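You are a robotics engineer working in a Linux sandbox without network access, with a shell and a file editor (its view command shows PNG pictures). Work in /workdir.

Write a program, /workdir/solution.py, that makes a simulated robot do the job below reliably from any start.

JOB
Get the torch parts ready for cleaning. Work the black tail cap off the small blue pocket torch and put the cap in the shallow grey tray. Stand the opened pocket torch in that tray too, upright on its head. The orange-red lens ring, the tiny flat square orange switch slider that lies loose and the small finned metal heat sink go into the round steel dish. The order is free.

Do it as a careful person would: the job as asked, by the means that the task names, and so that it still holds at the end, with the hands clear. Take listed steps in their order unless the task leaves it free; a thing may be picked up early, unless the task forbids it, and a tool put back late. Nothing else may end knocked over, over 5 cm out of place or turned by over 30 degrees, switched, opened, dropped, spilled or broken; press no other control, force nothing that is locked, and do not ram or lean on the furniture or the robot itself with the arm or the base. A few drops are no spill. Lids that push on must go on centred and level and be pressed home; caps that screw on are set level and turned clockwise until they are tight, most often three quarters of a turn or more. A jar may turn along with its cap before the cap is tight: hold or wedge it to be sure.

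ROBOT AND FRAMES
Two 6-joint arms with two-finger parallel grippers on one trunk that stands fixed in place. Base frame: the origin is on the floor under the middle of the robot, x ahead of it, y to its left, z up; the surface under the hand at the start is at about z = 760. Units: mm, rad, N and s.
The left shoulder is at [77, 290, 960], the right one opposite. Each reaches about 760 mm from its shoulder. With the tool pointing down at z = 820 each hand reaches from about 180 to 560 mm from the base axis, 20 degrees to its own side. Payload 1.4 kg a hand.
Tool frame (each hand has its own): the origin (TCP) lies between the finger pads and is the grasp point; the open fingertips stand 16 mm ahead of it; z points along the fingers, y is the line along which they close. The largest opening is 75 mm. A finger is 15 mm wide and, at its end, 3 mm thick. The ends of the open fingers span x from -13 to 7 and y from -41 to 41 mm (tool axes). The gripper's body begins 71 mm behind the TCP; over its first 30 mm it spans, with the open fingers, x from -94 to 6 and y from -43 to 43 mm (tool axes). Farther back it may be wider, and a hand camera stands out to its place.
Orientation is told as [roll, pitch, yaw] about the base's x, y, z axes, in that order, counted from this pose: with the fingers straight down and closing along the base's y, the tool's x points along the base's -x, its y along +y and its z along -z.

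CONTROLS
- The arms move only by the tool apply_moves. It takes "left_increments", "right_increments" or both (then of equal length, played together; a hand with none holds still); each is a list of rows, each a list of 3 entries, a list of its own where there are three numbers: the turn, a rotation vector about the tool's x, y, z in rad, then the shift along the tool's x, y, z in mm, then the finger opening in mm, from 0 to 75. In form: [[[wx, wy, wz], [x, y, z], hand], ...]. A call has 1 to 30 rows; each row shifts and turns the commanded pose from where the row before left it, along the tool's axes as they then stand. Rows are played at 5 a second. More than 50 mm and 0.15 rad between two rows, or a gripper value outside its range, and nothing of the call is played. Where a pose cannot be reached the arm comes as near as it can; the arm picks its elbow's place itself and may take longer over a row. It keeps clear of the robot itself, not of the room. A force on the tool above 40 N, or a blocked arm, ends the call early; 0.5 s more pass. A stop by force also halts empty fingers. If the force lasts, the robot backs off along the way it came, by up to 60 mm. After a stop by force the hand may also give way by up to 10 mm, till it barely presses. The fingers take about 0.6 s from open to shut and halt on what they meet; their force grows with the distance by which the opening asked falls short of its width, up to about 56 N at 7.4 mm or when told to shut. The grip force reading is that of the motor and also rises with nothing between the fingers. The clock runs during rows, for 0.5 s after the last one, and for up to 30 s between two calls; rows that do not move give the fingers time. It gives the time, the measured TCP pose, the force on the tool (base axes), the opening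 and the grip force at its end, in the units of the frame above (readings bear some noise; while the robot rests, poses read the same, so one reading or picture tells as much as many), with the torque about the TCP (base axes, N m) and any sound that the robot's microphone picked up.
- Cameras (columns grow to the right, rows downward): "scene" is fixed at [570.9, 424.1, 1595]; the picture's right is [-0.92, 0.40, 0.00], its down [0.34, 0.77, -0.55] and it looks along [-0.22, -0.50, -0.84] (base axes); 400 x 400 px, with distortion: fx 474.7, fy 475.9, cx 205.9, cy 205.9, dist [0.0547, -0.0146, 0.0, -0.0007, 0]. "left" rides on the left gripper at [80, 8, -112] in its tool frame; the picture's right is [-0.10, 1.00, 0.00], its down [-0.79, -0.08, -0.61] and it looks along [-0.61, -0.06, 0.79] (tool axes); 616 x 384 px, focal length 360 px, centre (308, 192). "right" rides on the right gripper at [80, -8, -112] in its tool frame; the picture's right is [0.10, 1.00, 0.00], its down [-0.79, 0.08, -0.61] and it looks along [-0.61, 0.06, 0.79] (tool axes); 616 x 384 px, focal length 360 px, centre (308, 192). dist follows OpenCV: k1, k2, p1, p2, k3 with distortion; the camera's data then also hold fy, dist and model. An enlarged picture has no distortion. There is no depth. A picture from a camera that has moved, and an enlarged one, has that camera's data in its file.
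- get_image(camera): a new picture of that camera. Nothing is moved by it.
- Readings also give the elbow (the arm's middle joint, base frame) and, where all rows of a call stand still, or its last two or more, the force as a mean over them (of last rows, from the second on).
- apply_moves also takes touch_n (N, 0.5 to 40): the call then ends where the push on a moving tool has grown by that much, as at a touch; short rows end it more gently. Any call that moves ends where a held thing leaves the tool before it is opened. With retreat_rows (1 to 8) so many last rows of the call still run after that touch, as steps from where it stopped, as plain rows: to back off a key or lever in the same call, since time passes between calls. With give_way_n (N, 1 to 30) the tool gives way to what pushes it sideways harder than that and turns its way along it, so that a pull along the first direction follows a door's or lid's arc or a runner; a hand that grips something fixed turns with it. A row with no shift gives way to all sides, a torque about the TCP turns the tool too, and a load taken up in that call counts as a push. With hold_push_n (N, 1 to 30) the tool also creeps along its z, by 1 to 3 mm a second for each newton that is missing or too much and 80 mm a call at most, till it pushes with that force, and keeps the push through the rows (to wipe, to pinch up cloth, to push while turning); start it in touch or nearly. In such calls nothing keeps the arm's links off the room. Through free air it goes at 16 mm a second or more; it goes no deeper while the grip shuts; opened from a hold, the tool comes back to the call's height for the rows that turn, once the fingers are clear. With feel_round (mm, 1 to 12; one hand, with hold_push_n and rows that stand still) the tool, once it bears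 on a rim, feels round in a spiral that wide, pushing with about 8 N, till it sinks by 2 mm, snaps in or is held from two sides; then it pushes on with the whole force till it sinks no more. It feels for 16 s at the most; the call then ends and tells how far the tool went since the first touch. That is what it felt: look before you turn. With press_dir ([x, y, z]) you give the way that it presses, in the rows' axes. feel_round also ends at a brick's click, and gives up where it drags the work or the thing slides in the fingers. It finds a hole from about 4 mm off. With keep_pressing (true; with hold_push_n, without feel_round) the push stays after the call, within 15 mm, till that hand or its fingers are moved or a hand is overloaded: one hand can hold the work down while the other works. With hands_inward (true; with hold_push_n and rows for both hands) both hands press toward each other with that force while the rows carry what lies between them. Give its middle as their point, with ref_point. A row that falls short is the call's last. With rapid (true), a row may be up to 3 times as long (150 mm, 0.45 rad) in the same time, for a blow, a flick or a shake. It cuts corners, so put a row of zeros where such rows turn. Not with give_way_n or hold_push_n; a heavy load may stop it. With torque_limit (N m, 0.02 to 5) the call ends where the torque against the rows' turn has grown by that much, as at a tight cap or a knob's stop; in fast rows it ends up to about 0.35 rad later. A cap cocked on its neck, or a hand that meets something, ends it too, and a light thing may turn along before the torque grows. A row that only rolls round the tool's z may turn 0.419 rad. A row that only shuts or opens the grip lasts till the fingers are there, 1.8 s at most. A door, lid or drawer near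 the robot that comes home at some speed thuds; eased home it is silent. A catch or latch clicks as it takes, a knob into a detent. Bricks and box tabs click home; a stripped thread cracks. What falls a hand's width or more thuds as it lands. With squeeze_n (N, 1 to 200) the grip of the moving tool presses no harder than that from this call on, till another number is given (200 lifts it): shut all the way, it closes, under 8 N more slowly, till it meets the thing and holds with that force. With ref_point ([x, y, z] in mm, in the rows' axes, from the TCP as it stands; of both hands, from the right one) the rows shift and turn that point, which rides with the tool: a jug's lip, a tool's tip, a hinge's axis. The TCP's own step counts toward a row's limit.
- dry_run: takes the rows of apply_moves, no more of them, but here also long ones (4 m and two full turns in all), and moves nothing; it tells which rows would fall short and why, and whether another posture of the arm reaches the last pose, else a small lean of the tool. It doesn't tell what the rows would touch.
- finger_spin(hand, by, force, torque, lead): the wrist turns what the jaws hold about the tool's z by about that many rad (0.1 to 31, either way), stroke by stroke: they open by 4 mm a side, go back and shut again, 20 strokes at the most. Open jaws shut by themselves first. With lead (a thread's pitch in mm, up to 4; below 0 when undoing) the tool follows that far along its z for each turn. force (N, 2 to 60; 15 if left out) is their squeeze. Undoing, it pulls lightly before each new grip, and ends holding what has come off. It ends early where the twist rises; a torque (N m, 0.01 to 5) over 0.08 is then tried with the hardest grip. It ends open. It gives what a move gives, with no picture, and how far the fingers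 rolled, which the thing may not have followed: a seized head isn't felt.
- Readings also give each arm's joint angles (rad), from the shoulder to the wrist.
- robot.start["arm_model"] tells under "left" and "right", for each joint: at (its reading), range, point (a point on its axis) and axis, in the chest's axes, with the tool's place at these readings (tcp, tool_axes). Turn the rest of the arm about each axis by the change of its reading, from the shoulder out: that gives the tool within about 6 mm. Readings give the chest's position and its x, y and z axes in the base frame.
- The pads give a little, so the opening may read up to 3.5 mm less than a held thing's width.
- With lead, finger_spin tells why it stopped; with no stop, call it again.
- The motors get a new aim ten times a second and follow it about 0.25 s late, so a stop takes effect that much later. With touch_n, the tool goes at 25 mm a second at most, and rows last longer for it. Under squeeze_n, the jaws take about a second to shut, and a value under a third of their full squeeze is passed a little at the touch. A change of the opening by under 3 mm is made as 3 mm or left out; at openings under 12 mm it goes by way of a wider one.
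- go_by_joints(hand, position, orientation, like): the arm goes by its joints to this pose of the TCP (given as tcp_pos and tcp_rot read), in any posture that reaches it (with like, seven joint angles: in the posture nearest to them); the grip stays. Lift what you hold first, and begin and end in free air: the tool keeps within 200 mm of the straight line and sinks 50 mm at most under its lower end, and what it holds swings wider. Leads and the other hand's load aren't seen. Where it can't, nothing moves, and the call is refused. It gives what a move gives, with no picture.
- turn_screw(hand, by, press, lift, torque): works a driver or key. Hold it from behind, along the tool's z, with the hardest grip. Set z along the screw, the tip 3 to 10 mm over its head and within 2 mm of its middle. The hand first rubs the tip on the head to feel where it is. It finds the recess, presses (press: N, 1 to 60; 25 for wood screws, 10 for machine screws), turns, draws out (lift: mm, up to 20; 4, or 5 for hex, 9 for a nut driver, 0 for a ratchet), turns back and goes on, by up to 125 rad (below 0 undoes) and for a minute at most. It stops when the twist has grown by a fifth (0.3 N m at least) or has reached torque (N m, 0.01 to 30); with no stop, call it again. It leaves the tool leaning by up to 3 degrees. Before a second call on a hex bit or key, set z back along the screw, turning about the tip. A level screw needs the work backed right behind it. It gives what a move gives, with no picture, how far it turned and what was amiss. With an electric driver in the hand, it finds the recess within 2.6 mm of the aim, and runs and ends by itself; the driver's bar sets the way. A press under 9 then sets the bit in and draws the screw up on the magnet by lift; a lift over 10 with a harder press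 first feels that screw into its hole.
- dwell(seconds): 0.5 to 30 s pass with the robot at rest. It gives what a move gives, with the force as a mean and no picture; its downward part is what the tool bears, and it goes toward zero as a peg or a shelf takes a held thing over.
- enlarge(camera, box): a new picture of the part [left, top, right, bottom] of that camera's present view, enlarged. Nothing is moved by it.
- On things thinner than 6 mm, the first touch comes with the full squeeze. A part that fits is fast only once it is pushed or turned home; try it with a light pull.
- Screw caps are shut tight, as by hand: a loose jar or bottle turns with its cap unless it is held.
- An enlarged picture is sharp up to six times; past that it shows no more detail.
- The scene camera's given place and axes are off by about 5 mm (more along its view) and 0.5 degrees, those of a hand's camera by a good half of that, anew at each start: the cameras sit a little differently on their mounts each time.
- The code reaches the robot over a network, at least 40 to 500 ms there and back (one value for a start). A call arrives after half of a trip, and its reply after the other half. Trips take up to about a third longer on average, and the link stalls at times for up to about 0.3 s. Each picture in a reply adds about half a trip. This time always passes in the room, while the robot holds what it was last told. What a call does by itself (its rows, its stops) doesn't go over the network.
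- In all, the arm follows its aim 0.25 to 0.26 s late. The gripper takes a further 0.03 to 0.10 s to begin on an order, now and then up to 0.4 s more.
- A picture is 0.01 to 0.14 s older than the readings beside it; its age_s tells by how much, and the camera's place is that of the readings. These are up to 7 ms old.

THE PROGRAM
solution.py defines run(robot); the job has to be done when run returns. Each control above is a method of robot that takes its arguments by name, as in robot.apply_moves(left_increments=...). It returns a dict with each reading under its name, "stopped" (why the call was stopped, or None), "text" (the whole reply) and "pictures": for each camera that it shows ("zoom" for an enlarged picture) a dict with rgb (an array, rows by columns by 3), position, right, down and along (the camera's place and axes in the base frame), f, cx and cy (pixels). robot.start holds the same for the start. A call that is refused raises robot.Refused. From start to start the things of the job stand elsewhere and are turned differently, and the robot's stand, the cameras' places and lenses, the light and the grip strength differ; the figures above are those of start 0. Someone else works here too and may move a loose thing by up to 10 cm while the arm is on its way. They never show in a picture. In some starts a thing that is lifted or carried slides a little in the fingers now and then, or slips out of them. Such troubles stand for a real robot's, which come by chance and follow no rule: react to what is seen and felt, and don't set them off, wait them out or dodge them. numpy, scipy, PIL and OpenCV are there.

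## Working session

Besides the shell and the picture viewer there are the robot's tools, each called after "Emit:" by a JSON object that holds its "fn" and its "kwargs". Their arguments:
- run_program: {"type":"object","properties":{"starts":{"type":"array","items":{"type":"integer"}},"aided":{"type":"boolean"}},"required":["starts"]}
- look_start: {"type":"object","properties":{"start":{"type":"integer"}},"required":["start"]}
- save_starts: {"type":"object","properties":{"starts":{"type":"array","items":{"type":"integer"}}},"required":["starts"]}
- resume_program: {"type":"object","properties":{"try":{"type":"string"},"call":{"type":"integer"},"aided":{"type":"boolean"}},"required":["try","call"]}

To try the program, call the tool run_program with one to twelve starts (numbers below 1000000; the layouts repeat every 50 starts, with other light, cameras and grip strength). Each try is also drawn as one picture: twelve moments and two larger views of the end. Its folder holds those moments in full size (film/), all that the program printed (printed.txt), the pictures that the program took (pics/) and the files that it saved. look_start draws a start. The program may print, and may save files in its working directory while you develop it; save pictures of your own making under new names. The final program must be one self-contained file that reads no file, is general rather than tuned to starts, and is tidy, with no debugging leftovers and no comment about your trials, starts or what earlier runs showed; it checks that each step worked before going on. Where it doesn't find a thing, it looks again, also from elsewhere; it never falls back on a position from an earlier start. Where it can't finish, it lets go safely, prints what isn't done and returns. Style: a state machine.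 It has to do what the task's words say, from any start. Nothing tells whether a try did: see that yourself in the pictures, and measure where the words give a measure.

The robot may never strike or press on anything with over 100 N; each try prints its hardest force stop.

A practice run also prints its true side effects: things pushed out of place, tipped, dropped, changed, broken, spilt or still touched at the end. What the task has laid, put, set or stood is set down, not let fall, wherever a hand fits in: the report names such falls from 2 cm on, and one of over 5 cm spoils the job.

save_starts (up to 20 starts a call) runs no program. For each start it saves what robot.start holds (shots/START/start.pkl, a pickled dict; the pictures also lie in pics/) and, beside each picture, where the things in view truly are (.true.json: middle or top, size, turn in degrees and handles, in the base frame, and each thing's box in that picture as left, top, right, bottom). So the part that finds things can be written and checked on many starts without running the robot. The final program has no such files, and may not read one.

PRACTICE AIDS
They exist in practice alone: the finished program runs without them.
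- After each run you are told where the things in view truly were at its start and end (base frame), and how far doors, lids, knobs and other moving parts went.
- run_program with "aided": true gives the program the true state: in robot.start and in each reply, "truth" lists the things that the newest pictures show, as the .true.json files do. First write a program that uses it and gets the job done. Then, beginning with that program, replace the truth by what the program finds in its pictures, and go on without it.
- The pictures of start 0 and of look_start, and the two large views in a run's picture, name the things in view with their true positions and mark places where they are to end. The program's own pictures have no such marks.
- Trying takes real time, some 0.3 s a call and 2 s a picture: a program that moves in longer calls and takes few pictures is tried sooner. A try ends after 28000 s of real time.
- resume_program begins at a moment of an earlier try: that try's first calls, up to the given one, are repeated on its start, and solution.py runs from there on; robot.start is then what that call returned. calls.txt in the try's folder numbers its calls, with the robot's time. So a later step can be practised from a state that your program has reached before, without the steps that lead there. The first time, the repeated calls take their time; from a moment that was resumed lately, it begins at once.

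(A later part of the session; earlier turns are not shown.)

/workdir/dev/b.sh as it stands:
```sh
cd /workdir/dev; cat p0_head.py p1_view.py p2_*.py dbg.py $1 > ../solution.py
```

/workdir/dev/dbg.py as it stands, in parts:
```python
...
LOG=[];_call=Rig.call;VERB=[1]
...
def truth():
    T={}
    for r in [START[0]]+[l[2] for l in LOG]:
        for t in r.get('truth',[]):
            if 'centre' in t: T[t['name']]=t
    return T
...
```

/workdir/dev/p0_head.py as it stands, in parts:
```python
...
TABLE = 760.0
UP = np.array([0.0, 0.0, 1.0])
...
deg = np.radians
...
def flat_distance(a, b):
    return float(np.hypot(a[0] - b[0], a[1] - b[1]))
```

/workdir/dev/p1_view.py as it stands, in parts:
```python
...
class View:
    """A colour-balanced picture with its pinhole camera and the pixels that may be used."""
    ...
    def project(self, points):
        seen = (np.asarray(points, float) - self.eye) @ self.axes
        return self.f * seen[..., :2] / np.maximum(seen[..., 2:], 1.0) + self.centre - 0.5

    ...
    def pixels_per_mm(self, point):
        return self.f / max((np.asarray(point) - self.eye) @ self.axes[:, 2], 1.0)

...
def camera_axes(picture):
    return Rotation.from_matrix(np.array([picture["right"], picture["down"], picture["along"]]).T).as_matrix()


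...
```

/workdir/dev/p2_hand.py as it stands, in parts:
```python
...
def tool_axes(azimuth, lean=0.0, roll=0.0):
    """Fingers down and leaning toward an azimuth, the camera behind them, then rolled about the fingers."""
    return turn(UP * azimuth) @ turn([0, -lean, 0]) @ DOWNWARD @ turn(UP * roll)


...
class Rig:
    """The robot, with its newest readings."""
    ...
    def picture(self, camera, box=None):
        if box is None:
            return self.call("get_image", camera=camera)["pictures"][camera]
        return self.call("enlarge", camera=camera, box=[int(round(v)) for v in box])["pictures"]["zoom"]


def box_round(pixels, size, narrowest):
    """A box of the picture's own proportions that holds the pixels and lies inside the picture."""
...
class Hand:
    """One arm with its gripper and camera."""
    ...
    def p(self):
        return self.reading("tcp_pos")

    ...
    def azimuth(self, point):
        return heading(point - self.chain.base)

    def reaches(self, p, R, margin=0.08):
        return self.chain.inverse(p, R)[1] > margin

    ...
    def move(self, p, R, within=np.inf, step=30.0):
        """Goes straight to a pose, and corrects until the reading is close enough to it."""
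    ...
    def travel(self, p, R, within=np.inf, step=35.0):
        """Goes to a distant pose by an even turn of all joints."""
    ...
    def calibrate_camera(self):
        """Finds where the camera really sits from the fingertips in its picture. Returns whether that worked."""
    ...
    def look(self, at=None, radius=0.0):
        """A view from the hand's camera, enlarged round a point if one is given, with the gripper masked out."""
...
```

```bash
cd /workdir/dev; cat p2_hand.py dbg.py vis.py m.py
```

```text
# ---------------------------------------------------------------- the arms

class Chain:
    """Kinematics of one arm, from the robot's own model."""

    JOINTS = [0, 1, 3, 4, 5, 6]

    def __init__(self, model, chest):
        self.q0, self.limits, self.points, axes = (np.array(model[key], float)[self.JOINTS]
                                                   for key in ("at", "range", "point", "axis"))
        self.points, self.axes = self.points + chest, unit(axes)
        self.tcp = np.array(model["tcp"]) + chest
        self.tool = Rotation.from_matrix(np.array(model["tool_axes"]).T).as_matrix()
        self.base = self.points[0] * [1, 1, 0]

    def forward(self, q):
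        R, t, axes, points = np.eye(3), np.zeros(3), [], []
        for axis, point, angle in zip(self.axes, self.points, q - self.q0):
            axes.append(R @ axis)
            points.append(R @ point + t)
            joint = turn(axis * angle)
            R, t = R @ joint, t + R @ (point - joint @ point)
        return R @ self.tcp + t, R @ self.tool, np.array(axes), np.array(points)

    def inverse(self, p, R):
        """Joint angles for a pose, and how far they stay from their limits (negative: out of reach)."""
        q = np.array([heading(p - self.base) * self.axes[0, 2], 0.7, 1.4, 0.6, np.pi / 2, 0.0])
        for _ in range(40):
            at, tool, axes, points = self.forward(q)
            error = np.r_[p - at, 200 * turn_vector(R @ tool.T)]
            if np.linalg.norm(error) < 0.05:
                return q, float(np.minimum(q - self.limits[:, 0], self.limits[:, 1] - q).min())
            jacobian = np.vstack([np.cross(axes, at - points).T, 200 * axes.T])
            step = np.linalg.solve(jacobian.T @ jacobian + 25 * np.eye(6), jacobian.T @ error)
            q = q + step * min(1.0, 0.4 / np.abs(step).max())
        return q, -1.0


def tool_axes(azimuth, lean=0.0, roll=0.0):
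    """Fingers down and leaning toward an azimuth, the camera behind them, then rolled about the fingers."""
    return turn(UP * azimuth) @ turn([0, -lean, 0]) @ DOWNWARD @ turn(UP * roll)


def interpolated(start, end, step_mm=30.0, step_rad=0.12):
    (p0, R0), (p1, R1) = start, end
    w = turn_vector(R0.T @ R1)
    count = int(max(1, np.ceil(np.linalg.norm(p1 - p0) / step_mm), np.ceil(np.linalg.norm(w) / step_rad)))
    return [(p0 + (p1 - p0) * k / count, R0 @ turn(w * k / count)) for k in range(1, count + 1)]


class Rig:
    """The robot, with its newest readings."""

    def __init__(self, robot):
        self.robot, self.start, self.readings = robot, robot.start, robot.start

    def call(self, control, **arguments):
        reply = getattr(self.robot, control)(**arguments)
        if "left_tcp_pos" in reply:
            self.readings = reply
        return reply

    def picture(self, camera, box=None):
        if box is None:
            return self.call("get_image", camera=camera)["pictures"][camera]
        return self.call("enlarge", camera=camera, box=[int(round(v)) for v in box])["pictures"]["zoom"]


def box_round(pixels, size, narrowest):
    """A box of the picture's own proportions that holds the pixels and lies inside the picture."""
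    size = np.array(size, float)
    low, high = pixels.min(axis=0), pixels.max(axis=0)
    half = size / 2 * np.clip(((high - low) / size).max(), narrowest, 1.0)
    middle = np.clip((low + high) / 2, half, size - half)
    return np.r_[middle - half, middle + half]


class Hand:
    """One arm with its gripper and camera."""

    OPEN = 75.0
    FINGER = np.array([[5, 0, 16], [5, 3, 16], [-6, 0, 16], [-6, 3, 16], [6, 2, -56], [6, 24, -60],
                       [-30, 0, -8], [-94, 6, -62], [-94, 24, -62]], float)
    BODY = np.array([[x, y, z] for x in (-94, 6) for y in (-90, 90) for z in (-63, -71)], float)

    def __init__(self, rig, side):
        self.rig, self.side = rig, side
        start = rig.start
        self.chain = Chain(start["arm_model"][side], np.array(start["chest position"], float))
        self.asked_opening = self.opening
        picture = start["pictures"][side]
        self.lens = picture["f"], np.array([picture["cx"], picture["cy"]]), picture["rgb"].shape[1::-1]
        self.camera_axes = self.R.T @ camera_axes(picture)
        self.camera_place = self.R.T @ (picture["position"] - self.p)
        self.camera_shift = np.zeros(3)

    def reading(self, name):
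        return np.array(self.rig.readings[f"{self.side}_{name}"], float)

    @property
    def p(self):
        return self.reading("tcp_pos")

    @property
    def R(self):
        return Rotation.from_euler("xyz", self.reading("tcp_rot")).as_matrix() @ DOWNWARD

    @property
    def pose(self):
        return self.p, self.R

    @property
    def opening(self):
        return float(self.reading("opening"))

    def azimuth(self, point):
        return heading(point - self.chain.base)

    def reaches(self, p, R, margin=0.08):
        return self.chain.inverse(p, R)[1] > margin

    def play(self, poses, pause=0, **options):
        """Runs through the poses, counted from where the tool is read to be. Returns why it stopped, or None."""
        rows, (p0, R0) = [], self.pose
        for p, R in poses:
            rows.append([turn_vector(R0.T @ R).tolist(), (R0.T @ (p - p0)).tolist(), float(self.asked_opening)])
            p0, R0 = p, R
        rows += [[[0, 0, 0], [0, 0, 0], float(self.asked_opening)]] * pause
        for first in range(0, len(rows), 30):
            reply = self.rig.call("apply_moves", **{f"{self.side}_increments": rows[first:first + 30]}, **options)
            if reply["stopped"]:
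                return reply["stopped"]
        return None

    def move(self, p, R, within=np.inf, step=30.0):
        """Goes straight to a pose, and corrects until the reading is close enough to it."""
        for _ in range(5):
            stopped = self.play(interpolated(self.pose, (p, R), step))
            if stopped:
                raise Trouble(f"the {self.side} arm was stopped: {stopped}")
            if np.linalg.norm(self.p - p) < within:
                return

    def travel(self, p, R, within=np.inf, step=35.0):
        """Goes to a distant pose by an even turn of all joints."""
        end, margin = self.chain.inverse(p, R)
        if margin < 0:
            raise Trouble(f"out of the {self.side} arm's reach")
        start = self.reading("joint angles")[Chain.JOINTS]
        count = int(np.abs(end - start).max() / 0.1) + 1
        poses = [self.pose]
        for k in range(1, count + 1):
            at, tool = self.chain.forward(start + (end - start) * k / count)[:2]
            at[2] = max(at[2], min(self.p[2], p[2]))
            poses += interpolated(poses[-1], (at, tool), step, 0.14)
        stopped = self.play(poses[1:])
        if stopped:
            raise Trouble(f"the {self.side} arm was stopped: {stopped}")
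        if np.linalg.norm(self.p - p) > within:
            self.move(p, R, within)

    def grip(self, opening, squeeze=200.0):
        self.asked_opening = opening
        self.play([], pause=2, squeeze_n=squeeze)
        return self.opening

    def calibrate_camera(self):
        """Finds where the camera really sits from the fingertips in its picture. Returns whether that worked."""
        f, centre, size = self.lens
        tips = Fingertips(self.opening)
        points = np.vstack([stretch[1] for stretch in tips.outline(None)])
        seen = (np.vstack([points + 9, points - 9]) - self.camera_place) @ self.camera_axes
        picture = self.rig.picture(self.side, box_round(f * seen[:, :2] / seen[:, 2:] + centre, size, 0.2))
        view = View(picture["rgb"], self.camera_place, self.camera_axes, picture["f"], (picture["cx"], picture["cy"]))
        nominal, spread = Fit(np.zeros(3), np.eye(3)), [5, 5, 5, 0.005, 0.005, 0.005]
        fit = max((refine(view, tips, Fit([x, y, 0], np.eye(3)), spread, 4.0, nominal)
                   for x in (-5, 0, 5) for y in (-3, 0, 3)), key=lambda candidate: candidate.support)
        if fit.support < 0.6:
            return False
        self.camera_shift = -fit.p
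        return True

    def look(self, at=None, radius=0.0):
        """A view from the hand's camera, enlarged round a point if one is given, with the gripper masked out."""
        f, centre, size = self.lens
        box = None
        if at is not None:
            seen = (self.R.T @ (at - self.p) - self.camera_place - self.camera_shift) @ self.camera_axes
            box = box_round(f * (seen[:2] + [[-radius], [radius]]) / max(seen[2], 1.0) + centre, size, 0.25)
        picture = self.rig.picture(self.side, box)
        axes = camera_axes(picture)
        R = axes @ self.camera_axes.T
        centre = np.array([picture["cx"], picture["cy"]])
        hidden = np.zeros(picture["rgb"].shape[:2], np.uint8)
        finger = self.FINGER + [0, self.opening / 2, 0]
        for part in (finger, finger * [1, -1, 1], self.BODY):
            seen = (part - self.camera_place - self.camera_shift) @ self.camera_axes
            pixels = picture["f"] * seen[:, :2] / seen[:, 2:] + centre
            cv2.fillConvexPoly(hidden, cv2.convexHull(np.int32(pixels)), 1)
        usable = cv2.dilate(hidden, np.ones((5, 5), np.uint8)) == 0
        return View(picture["rgb"], picture["position"] + R @ self.camera_shift, axes, picture["f"], centre, usable)


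import pickle,os
np.set_printoptions(precision=1,suppress=True,linewidth=200)
LOG=[];_call=Rig.call;VERB=[1]
def call(self,control,**k):
    r=_call(self,control,**k);LOG.append((control,k,r))
    if 'left_tcp_pos' in r and VERB[0]:
        hs=[h for h in('left','right') if h+'_increments' in k or k.get('hand')==h] or ['left','right']
        extra=[l for l in r['text'].split('\n') if not l.startswith(('left_','right_','chest','clock','left joints','right joints'))]
        if VERB[0]>1 or extra or r['stopped']:
          for h in hs: print(' ',len(LOG),h[0],np.array(r[h+'_tcp_pos']),'F',r[h+'_force'],'T',r[h+'_torque'],'op',r[h+'_opening'],r[h+'_grasp_force'],r['stopped'] or '',r['clock'],extra or '')
    return r
Rig.call=call
def draw(view,items,k=1,g=.7):
    im=(255*np.clip(view.rgb[:,:,::-1]/230,0,1)**g).astype(np.uint8).copy()
    e=cv2.morphologyEx(np.uint8(view.usable),cv2.MORPH_GRADIENT,np.ones((2,2),np.uint8))>0; im[e]=(0,120,0)
    for shape,fit in items:
        if fit is None: continue
        for ch,P,T,O in shape.outline(fit.local(view.eye)):
            for u in view.project(fit.place(P)):
                cv2.circle(im,tuple(np.int32(np.clip(u,-5000,5000)*8).tolist()),5,{'blue':(0,255,255),'dark':(255,0,255)}.get(ch,(0,255,0)),-1,shift=3)
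    return im
def snap(view,shape,fit,tag=''):
    os.makedirs('dbg',exist_ok=True); cv2.imwrite(f'dbg/{len(LOG):03d}_{tag}.png',draw(view,[(shape,fit)]))
def truth():
    T={}
    for r in [START[0]]+[l[2] for l in LOG]:
        for t in r.get('truth',[]):
            if 'centre' in t: T[t['name']]=t
    return T
START=[None]
def savelog(robot): pickle.dump([('start',{},robot.start)]+LOG,open('log.pkl','wb'))
def resumed(robot,run):
    import glob
    st=pickle.load(open(glob.glob(f'/workdir/runs/{run:03d}_*')[0]+'/log.pkl','rb'))[0][2]
    rig=Rig(robot);rig.start=rig.readings=st;L,R=Hand(rig,'left'),Hand(rig,'right');rig.readings=robot.start
    return rig,L,R
def run(robot):
    START[0]=robot.start
    try: job(robot)
    finally: savelog(robot)
import pickle,glob,sys
exec(''.join(open(f).read() for f in sorted(glob.glob('/workdir/dev/p[0-2]_*.py'))))
from m import mont
np.set_printoptions(precision=1,suppress=True,linewidth=170)
def V(p): return View(p['rgb'],p['position'],camera_axes(p),p['f'],(p['cx'],p['cy']))
def draw(view,items,k=1,g=.7):
    im=(255*np.clip(view.rgb[:,:,::-1]/230,0,1)**g).astype(np.uint8).copy()
    im[~view.usable]//=2; im[~view.usable,1]+=30
    im=cv2.resize(im,None,fx=k,fy=k,interpolation=cv2.INTER_CUBIC)
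    for shape,fit in items:
        if fit is None: continue
        for ch,P,T,O in shape.outline(fit.local(view.eye)):
            for u in view.project(fit.place(P)):
                cv2.circle(im,tuple(np.int32(np.clip((u+.5)*k-.5,-5000,5000)*8).tolist()),6,{'blue':(0,255,255),'dark':(255,0,255)}.get(ch,(0,255,0)),-1,shift=3)
    return im
def runlog(n): return pickle.load(open(glob.glob(f'/workdir/runs/{n:03d}_*')[0]+'/log.pkl','rb'))
import cv2,sys,numpy as np
def mont(files,out,cols,scale=1.0):
    ims=[cv2.imread(f) if isinstance(f,str) else f for f in files]
    h=max(i.shape[0] for i in ims);w=max(i.shape[1] for i in ims)
    rows=(len(ims)+cols-1)//cols
    M=np.zeros((rows*h,cols*w,3),np.uint8)
    for k,i in enumerate(ims):
        M[k//cols*h:k//cols*h+i.shape[0],k%cols*w:k%cols*w+i.shape[1]]=i
        if isinstance(files[k],str): cv2.putText(M,files[k].split('/')[-1][:-4],(k%cols*w+2,k//cols*h+14),0,.5,(0,255,0),1)
    if scale!=1: M=cv2.resize(M,None,fx=scale,fy=scale,interpolation=cv2.INTER_AREA if scale<1 else cv2.INTER_CUBIC)
    cv2.imwrite(out,M)
if __name__=='__main__':
    mont(sys.argv[4:],sys.argv[1],int(sys.argv[2]),float(sys.argv[3]))
```

```bash
cd /workdir/dev; cat e4.py e5.py; ls ../runs/009_start0 ../runs/009_start0/*/ | head -120
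```

```text
def see(hand,shape,guess,spread,on_table,tag,zoom=True):
    v=hand.look(guess.place(shape.middle),75) if zoom else hand.look()
    f=find_coloured(v,shape,guess,spread,40,on_table); snap(v,shape,f,tag)
    print(len(LOG),tag,None if f is None else (f.p,np.degrees(f.axis),round(f.support,2),round(f.shown,2),'tool',hand.R.T@(f.place([0,0,84])-hand.p),np.degrees(hand.R.T@f.axis)))
    return f
def frame(z,y):
    z=unit(z);y=unit(y-z*(y@z));return np.array([np.cross(y,z),y,z]).T
def run(robot):
    START[0]=robot.start
    try: job(robot)
    finally: savelog(robot)
def job(robot):
    rig=Rig(robot);L,Rh=Hand(rig,'left'),Hand(rig,'right')
    for h in (L,Rh): print(h.calibrate_camera(),h.camera_shift)
    L.travel(np.array([220,420,980.]),tool_axes(deg(35)))
    t=Fit(np.array(truth()['pocket torch']['centre'])*[1,1,0]+UP*TABLE,np.eye(3))
    az=Rh.azimuth(t.p);lean=deg(30);R=tool_axes(az,lean);PAD=np.array([-3,0,5.])
    S=[30,30,8,.06,.06,.01];SA=[10,10,10,.2,.2,.2]
    Rh.travel(t.place([0,0,82])-R@PAD+UP*60-level(az)*50,R)
    for back in (35,0):
        t=see(Rh,CAPPED_TORCH,t,S,True,'pick')
        R=swing(UP,t.axis)@tool_axes(az,lean)
        Rh.move(t.place([0,0,82])-R@PAD-R[:,2]*back,R,1.5)
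    t=see(Rh,CAPPED_TORCH,t,S,True,'pick')
    VERB[0]=2
    print('grip',Rh.grip(0,30))
    VERB[0]=1
    rel=Fit(Rh.R.T@(t.p-Rh.p),Rh.R.T@t.R)
    held=lambda h,rel:Fit(h.p+h.R@rel.p,h.R@rel.R)
    Rh.move(Rh.p+UP*70,Rh.R)
    Rt=tool_axes(deg(60),deg(40));u=-Rt[:,2];H=np.array([460,-30,850.])
    R=tool_axes(deg(60),deg(40)+lean)
    Rh.travel(H-R@rel.p,R,2)
    t=see(Rh,CAPPED_TORCH,held(Rh,rel),SA,False,'held')
    t=held(Rh,rel)
    Rl=turn(u*deg(30))@np.array([Rt[:,2],-Rt[:,1],Rt[:,0]]).T;HOLD=np.array([-4,0,4.])
    L.travel(t.place([0,0,9])-Rl@HOLD-Rl[:,2]*70,Rl)
    for back in (40,0):
        t=see(L,CAPPED_TORCH,t,SA,False,'hold')
        Rl=swing(Rl[:,0],-t.axis)@Rl
        L.move(t.place([0,0,9])-Rl@HOLD-Rl[:,2]*back,Rl,1.5)
    t=see(L,CAPPED_TORCH,t,SA,False,'hold')
    VERB[0]=2
    print('grip',L.grip(0));Rh.grip(75)
    VERB[0]=1
    t=held(Rh,rel)
    Rh.move(Rh.p+t.axis*35,Rh.R)
    R=tool_axes(deg(60),deg(40));CAP=np.array([-1,0,16.])
    R=swing(R[:,2],-t.axis)@R
    Rh.move(t.place([0,0,79])-R@CAP-R[:,2]*35,R)
    for back in (20,0):
        t=see(Rh,CAPPED_TORCH,t,SA,False,'cap')
        R=swing(R[:,2],-t.axis)@R
        Rh.move(t.place([0,0,79])-R@CAP-R[:,2]*back,R,1.2)
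    t=see(Rh,CAPPED_TORCH,t,SA,False,'cap')
    VERB[0]=2
    Rh.grip(0)
    rig.picture('scene');print(truth()['torch tail cap'],truth()['pocket torch'])
def state(rig):
    T=truth();a,b=T['torch tail cap'],T['pocket torch']
    print('     cap',a['centre'],a['yaw'],a['tilt'],'torch',b['centre'],b['yaw'],b['tilt'],'d %.1f'%np.linalg.norm(np.array(a['centre'])-b['centre']),'dyaw',(a['yaw']-b['yaw'])%360,'q6',rig.readings['right_joint angles'][6])
def see(hand,shape,guess,spread,on_table,tag,zoom=True):
    v=hand.look(guess.place(shape.middle),75) if zoom else hand.look()
    f=find_coloured(v,shape,guess,spread,40,on_table); snap(v,shape,f,tag)
    print(len(LOG),tag,None if f is None else (f.p,np.degrees(f.axis),round(float(f.support),2),'tool',hand.R.T@(f.place([0,0,79])-hand.p),np.degrees(hand.R.T@f.axis)))
    return f
def job(robot):
    rig,L,R=resumed(robot,6);L.asked_opening=R.asked_opening=0
    R.camera_shift=np.array([-6.3,-.1,5.7]);SA=[10,10,10,.2,.2,.2];CAP=np.array([-1,0,16.])
    t=Fit([461.4,-28,850.6],swing(UP,[-19.1,-33.5,42.4]))
    def about(t,roll):
        Q=tool_axes(deg(60),deg(40),roll);Q=swing(Q[:,2],-t.axis)@Q;return t.place([0,0,79])-Q@CAP,Q
    def roll(t,a,b):
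        R.play([about(t,x) for x in np.linspace(a,b,int(abs(b-a)/.13)+2)[1:]])
    cur=0
    for i in range(10):
        R.grip(55);roll(t,cur,deg(90));R.move(*about(t,deg(90)),1.5)
        t=see(R,CAPPED_TORCH,t,SA,False,'a');state(rig)
        R.move(*about(t,deg(90)),1.2)
        R.grip(0,30)
        VERB[0]=2
        roll(t,deg(90),deg(-45));cur=deg(-45)
        p=R.p;R.move(R.p+t.axis*12,R.R);print('pull',(R.p-p)@t.axis);VERB[0]=1
        f=see(R,CAPPED_TORCH,t,SA,False,'pull');state(rig)
        T=truth()
        if np.linalg.norm(np.array(T['torch tail cap']['centre'])-T['pocket torch']['centre'])>53: break
        R.move(R.p-t.axis*12,R.R)
    R.move(R.p+t.axis*30,R.R);see(R,OPEN_TORCH,t,SA,False,'off');state(rig);L.look();rig.picture('scene')
../runs/009_start0:
calls.txt
dbg
film
film.png
log.pkl
pics
printed.txt
solution.py

../runs/009_start0/dbg/:
007_a.png
012_pull.png
019_a.png
027_pull.png
032_a.png
040_pull.png
042_off.png

../runs/009_start0/film/:
00_60s.png
01_67s.png
02_72s.png
03_81s.png
04_91s.png
05_96s.png
06_108s.png
07_117s.png
08_124s.png
09_131s.png
10_136s.png
11_137s.png

../runs/009_start0/pics/:
060_zoom.json
060_zoom.png
067_zoom.json
067_zoom.png
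075_zoom.json
075_zoom.png
086_zoom.json
086_zoom.png
092_zoom.json
092_zoom.png
102_zoom.json
102_zoom.png
104_zoom.json
104_zoom.png
105_left.json
105_left.png
106_scene.json
106_scene.png
```

```bash
cd /workdir; R=runs/009_start0; python3 dev/m.py dev/a.png 2 1 $R/dbg/032_a.png $R/dbg/040_pull.png $R/dbg/042_off.png $R/pics/105_left.png; cat $R/printed.txt | cut -c1-220 | tail -40
```

```text
7 a (array([463.3, -31.5, 851.4]), array([-18.8, -33.7,  42.3]), 0.67, 'tool', array([-4.8, -2.3, 13.7]), array([ -0.2,   0. , -57.3]))
     cap [433.0, -80.0, 911.0] -157.0 41 torch [449.0, -55.0, 876.0] -157.0 41 d 45.9 dyaw 0.0 q6 0.946
  10 r [431.2 -88.2 919.7] F [5.1, 1.7, -0.2] T [-0.03, 0.08, -0.12] op 24.0 26.7  81.2 
  11 r [427.4 -92.5 923.2] F [4.6, 4.5, -2.5] T [-0.06, -0.11, -0.15] op 24.0 27.6  82.5 
pull 6.364425410650583
12 pull (array([457.4, -37.4, 852.3]), array([-18.1, -32.6,  43.5]), 0.74, 'tool', array([-0.9, -0.6, 15.7]), array([ -1.6,  -0.2, -57.3]))
     cap [430.0, -87.0, 915.0] -19.0 40 torch [446.0, -61.0, 879.0] -157.0 40 d 47.2 dyaw 138.0 q6 -1.253
19 a (array([459.8, -37.5, 852.9]), array([-18.7, -33.4,  42.6]), 0.76, 'tool', array([-1.3, -3.6, 10.1]), array([  0.1,   0.4, -57.3]))
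     cap [431.0, -86.0, 913.0] -19.0 41 torch [447.0, -60.0, 878.0] -157.0 41 d 46.4 dyaw 138.0 q6 0.932
  25 r [426.1 -90.2 922. ] F [2.5, 0.2, 0.3] T [0.12, -0.06, -0.07] op 23.9 26.8  107.3 
  26 r [422.4 -95.4 925.9] F [4.6, 4.1, -3.1] T [-0.01, -0.13, -0.19] op 24.0 27.1  108.4 
pull 7.140250556611035
27 pull (array([453.2, -42. , 853.5]), array([-18.1, -32.4,  43.7]), 0.71, 'tool', array([ 0.9, -0.6, 16.1]), array([ -1.4,  -0. , -57.3]))
     cap [426.0, -90.0, 916.0] 125.0 39 torch [442.0, -64.0, 879.0] -157.0 39 d 48.0 dyaw 282.0 q6 -1.262
32 a (array([459.3, -39.4, 853.6]), array([-19. , -33.5,  42.4]), 0.66, 'tool', array([-1.2, -0.4, 13.2]), array([  0.1,  -0.3, -57.3]))
     cap [429.0, -88.0, 913.0] 126.0 41 torch [446.0, -61.0, 877.0] -157.0 41 d 48.1 dyaw 283.0 q6 0.92
  38 r [427.9 -96.4 923.9] F [4.2, 1.0, -0.4] T [0.0, 0.08, -0.07] op 24.0 26.8  131.1 
  39 r [ 425.5 -100.3  935.4] F [4.9, 2.9, 0.0] T [-0.01, -0.04, -0.07] op 24.0 27.6  132.2 
pull 11.591244047252673
40 pull (array([456.2, -43.2, 855.8]), array([-19.1, -32.4,  43.2]), 0.49, 'tool', array([ 1.1,  4.5, 23.6]), array([ -1.3,  -0.8, -57.3]))
     cap [429.0, -94.0, 926.0] -99.0 42 torch [446.0, -60.0, 875.0] -157.0 41 d 63.6 dyaw 58.0 q6 -1.265
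42 off (array([458.5, -25.4, 844. ]), array([-15.8, -37.1,  40.7]), 0.84, 'tool', array([-0.5,  2.2, 73. ]), array([  5.2,  -1.5, -57. ]))
     cap [418.0, -113.0, 946.0] -100.0 41 torch [447.0, -59.0, 875.0] -157.0 41 d 93.8 dyaw 57.0 q6 -1.297
```

View /workdir/dev/a.png

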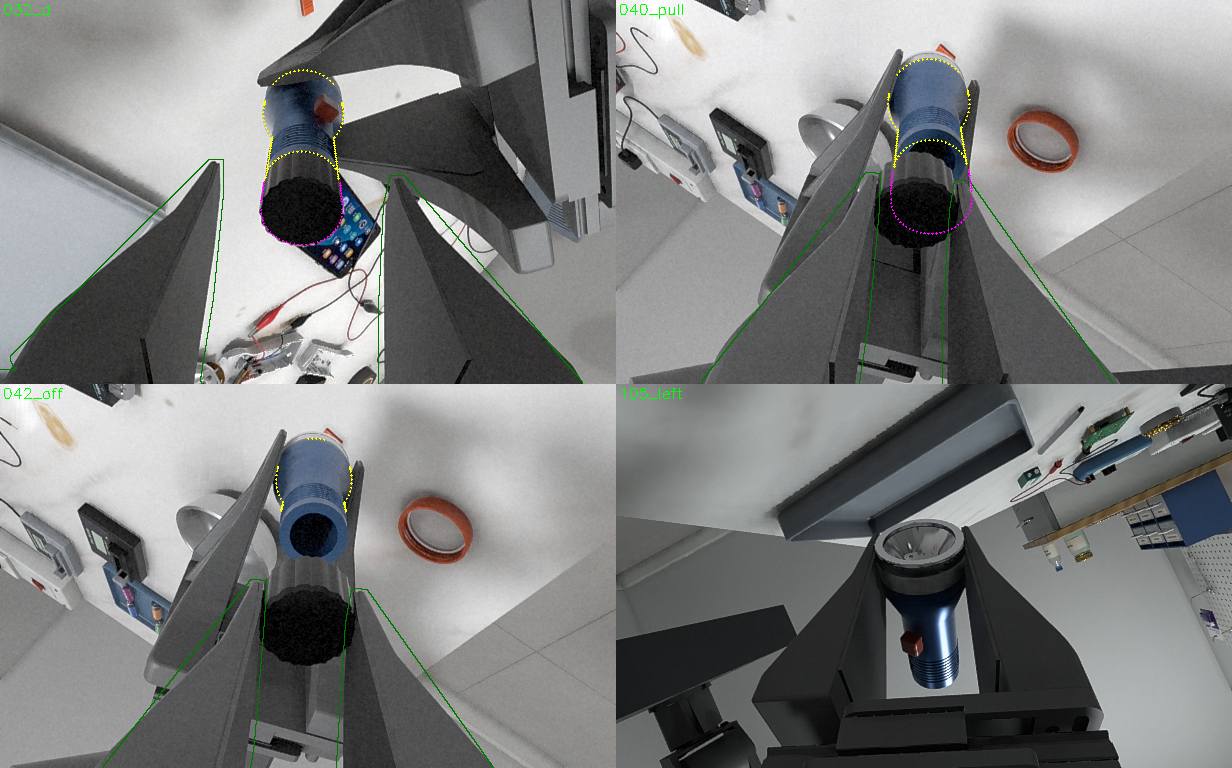

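```bash
cd /workdir/dev; cat > e6.py <<'EOF'
def job(robot):
    VERB[0]=0
    rig=Rig(robot);L,Rh=Hand(rig,'left'),Hand(rig,'right')
    T=truth();out={'truth':T}
    b=robot.start['pictures']['scene'];out['base']=b
    v=View(b['rgb'],b['position'],camera_axes(b),b['f'],(b['cx'],b['cy']))
    roi=np.array([[x,y,TABLE] for x in (260,720) for y in (-540,440)])
    px=np.clip(v.project(roi),0,400);lo,hi=px.min(0),px.max(0)
    side=min(400*v.pixels_per_mm([500,0,TABLE])/1.15,400)
    n=np.ceil((hi-lo)/side-.05).astype(int);out['tiles']=[]
    for i in range(n[0]):
        for j in range(n[1]):
            c=(lo+hi)/2+(np.array([i,j])-(n-1)/2)*(side-2)
            c=np.clip(c,side/2,400-side/2)
            out['tiles'].append(rig.picture('scene',np.r_[c-side/2,c+side/2]))
    for name in ('used heat sink','switch cap','steel dish'):
        c=v.project(np.array(T[name]['centre'],float));out['z '+name]=rig.picture('scene',box_round(c[None],(400,400),1/6))
    out['cal']=[(h.calibrate_camera(),h.camera_shift) for h in (L,Rh)]
    def hover(h,name,heights):
        c=np.array(T[name]['centre'],float);c[2]=TABLE
        az=h.azimuth(c)
        for H in heights:
            for lean in deg([20,25,30,35,40,45,50]):
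                R=tool_axes(az,lean);p=c+UP*H
                if h.reaches(p,R) and h.reaches(c+UP*120,R): break
            else: continue
            if h.p[2]<TABLE+115: h.move(np.r_[h.p[:2],TABLE+120],h.R) if flat_distance(h.p,p)>20 else None
            h.travel(p,R)
            w=h.look(c+UP*10,45) if name in('used heat sink','switch cap','lens ring') and H<100 else h.look()
            out.setdefault('h '+name,[]).append((LOG[-1][2]['pictures'],w.eye,w.usable,h.pose))
    tor=np.array(T['pocket torch']['centre'])
    hover(Rh,'parts tray',[130])
    Rh.travel(np.array([250,-380,980.]),tool_axes(deg(-20)))
    for name in ('used heat sink','switch cap','lens ring','steel dish'):
        c=np.array(T[name]['centre']);far=flat_distance(c,tor)>170 and name!='steel dish'
        dd=flat_distance(c,T['steel dish']['centre'])
        hover(L,name,[125]+([35 if dd>120 else 70] if far else []))
    pickle.dump(out,open('data.pkl','wb'));LOG.clear()
EOF
sh b.sh e6.py
```

```text
(no output)
```

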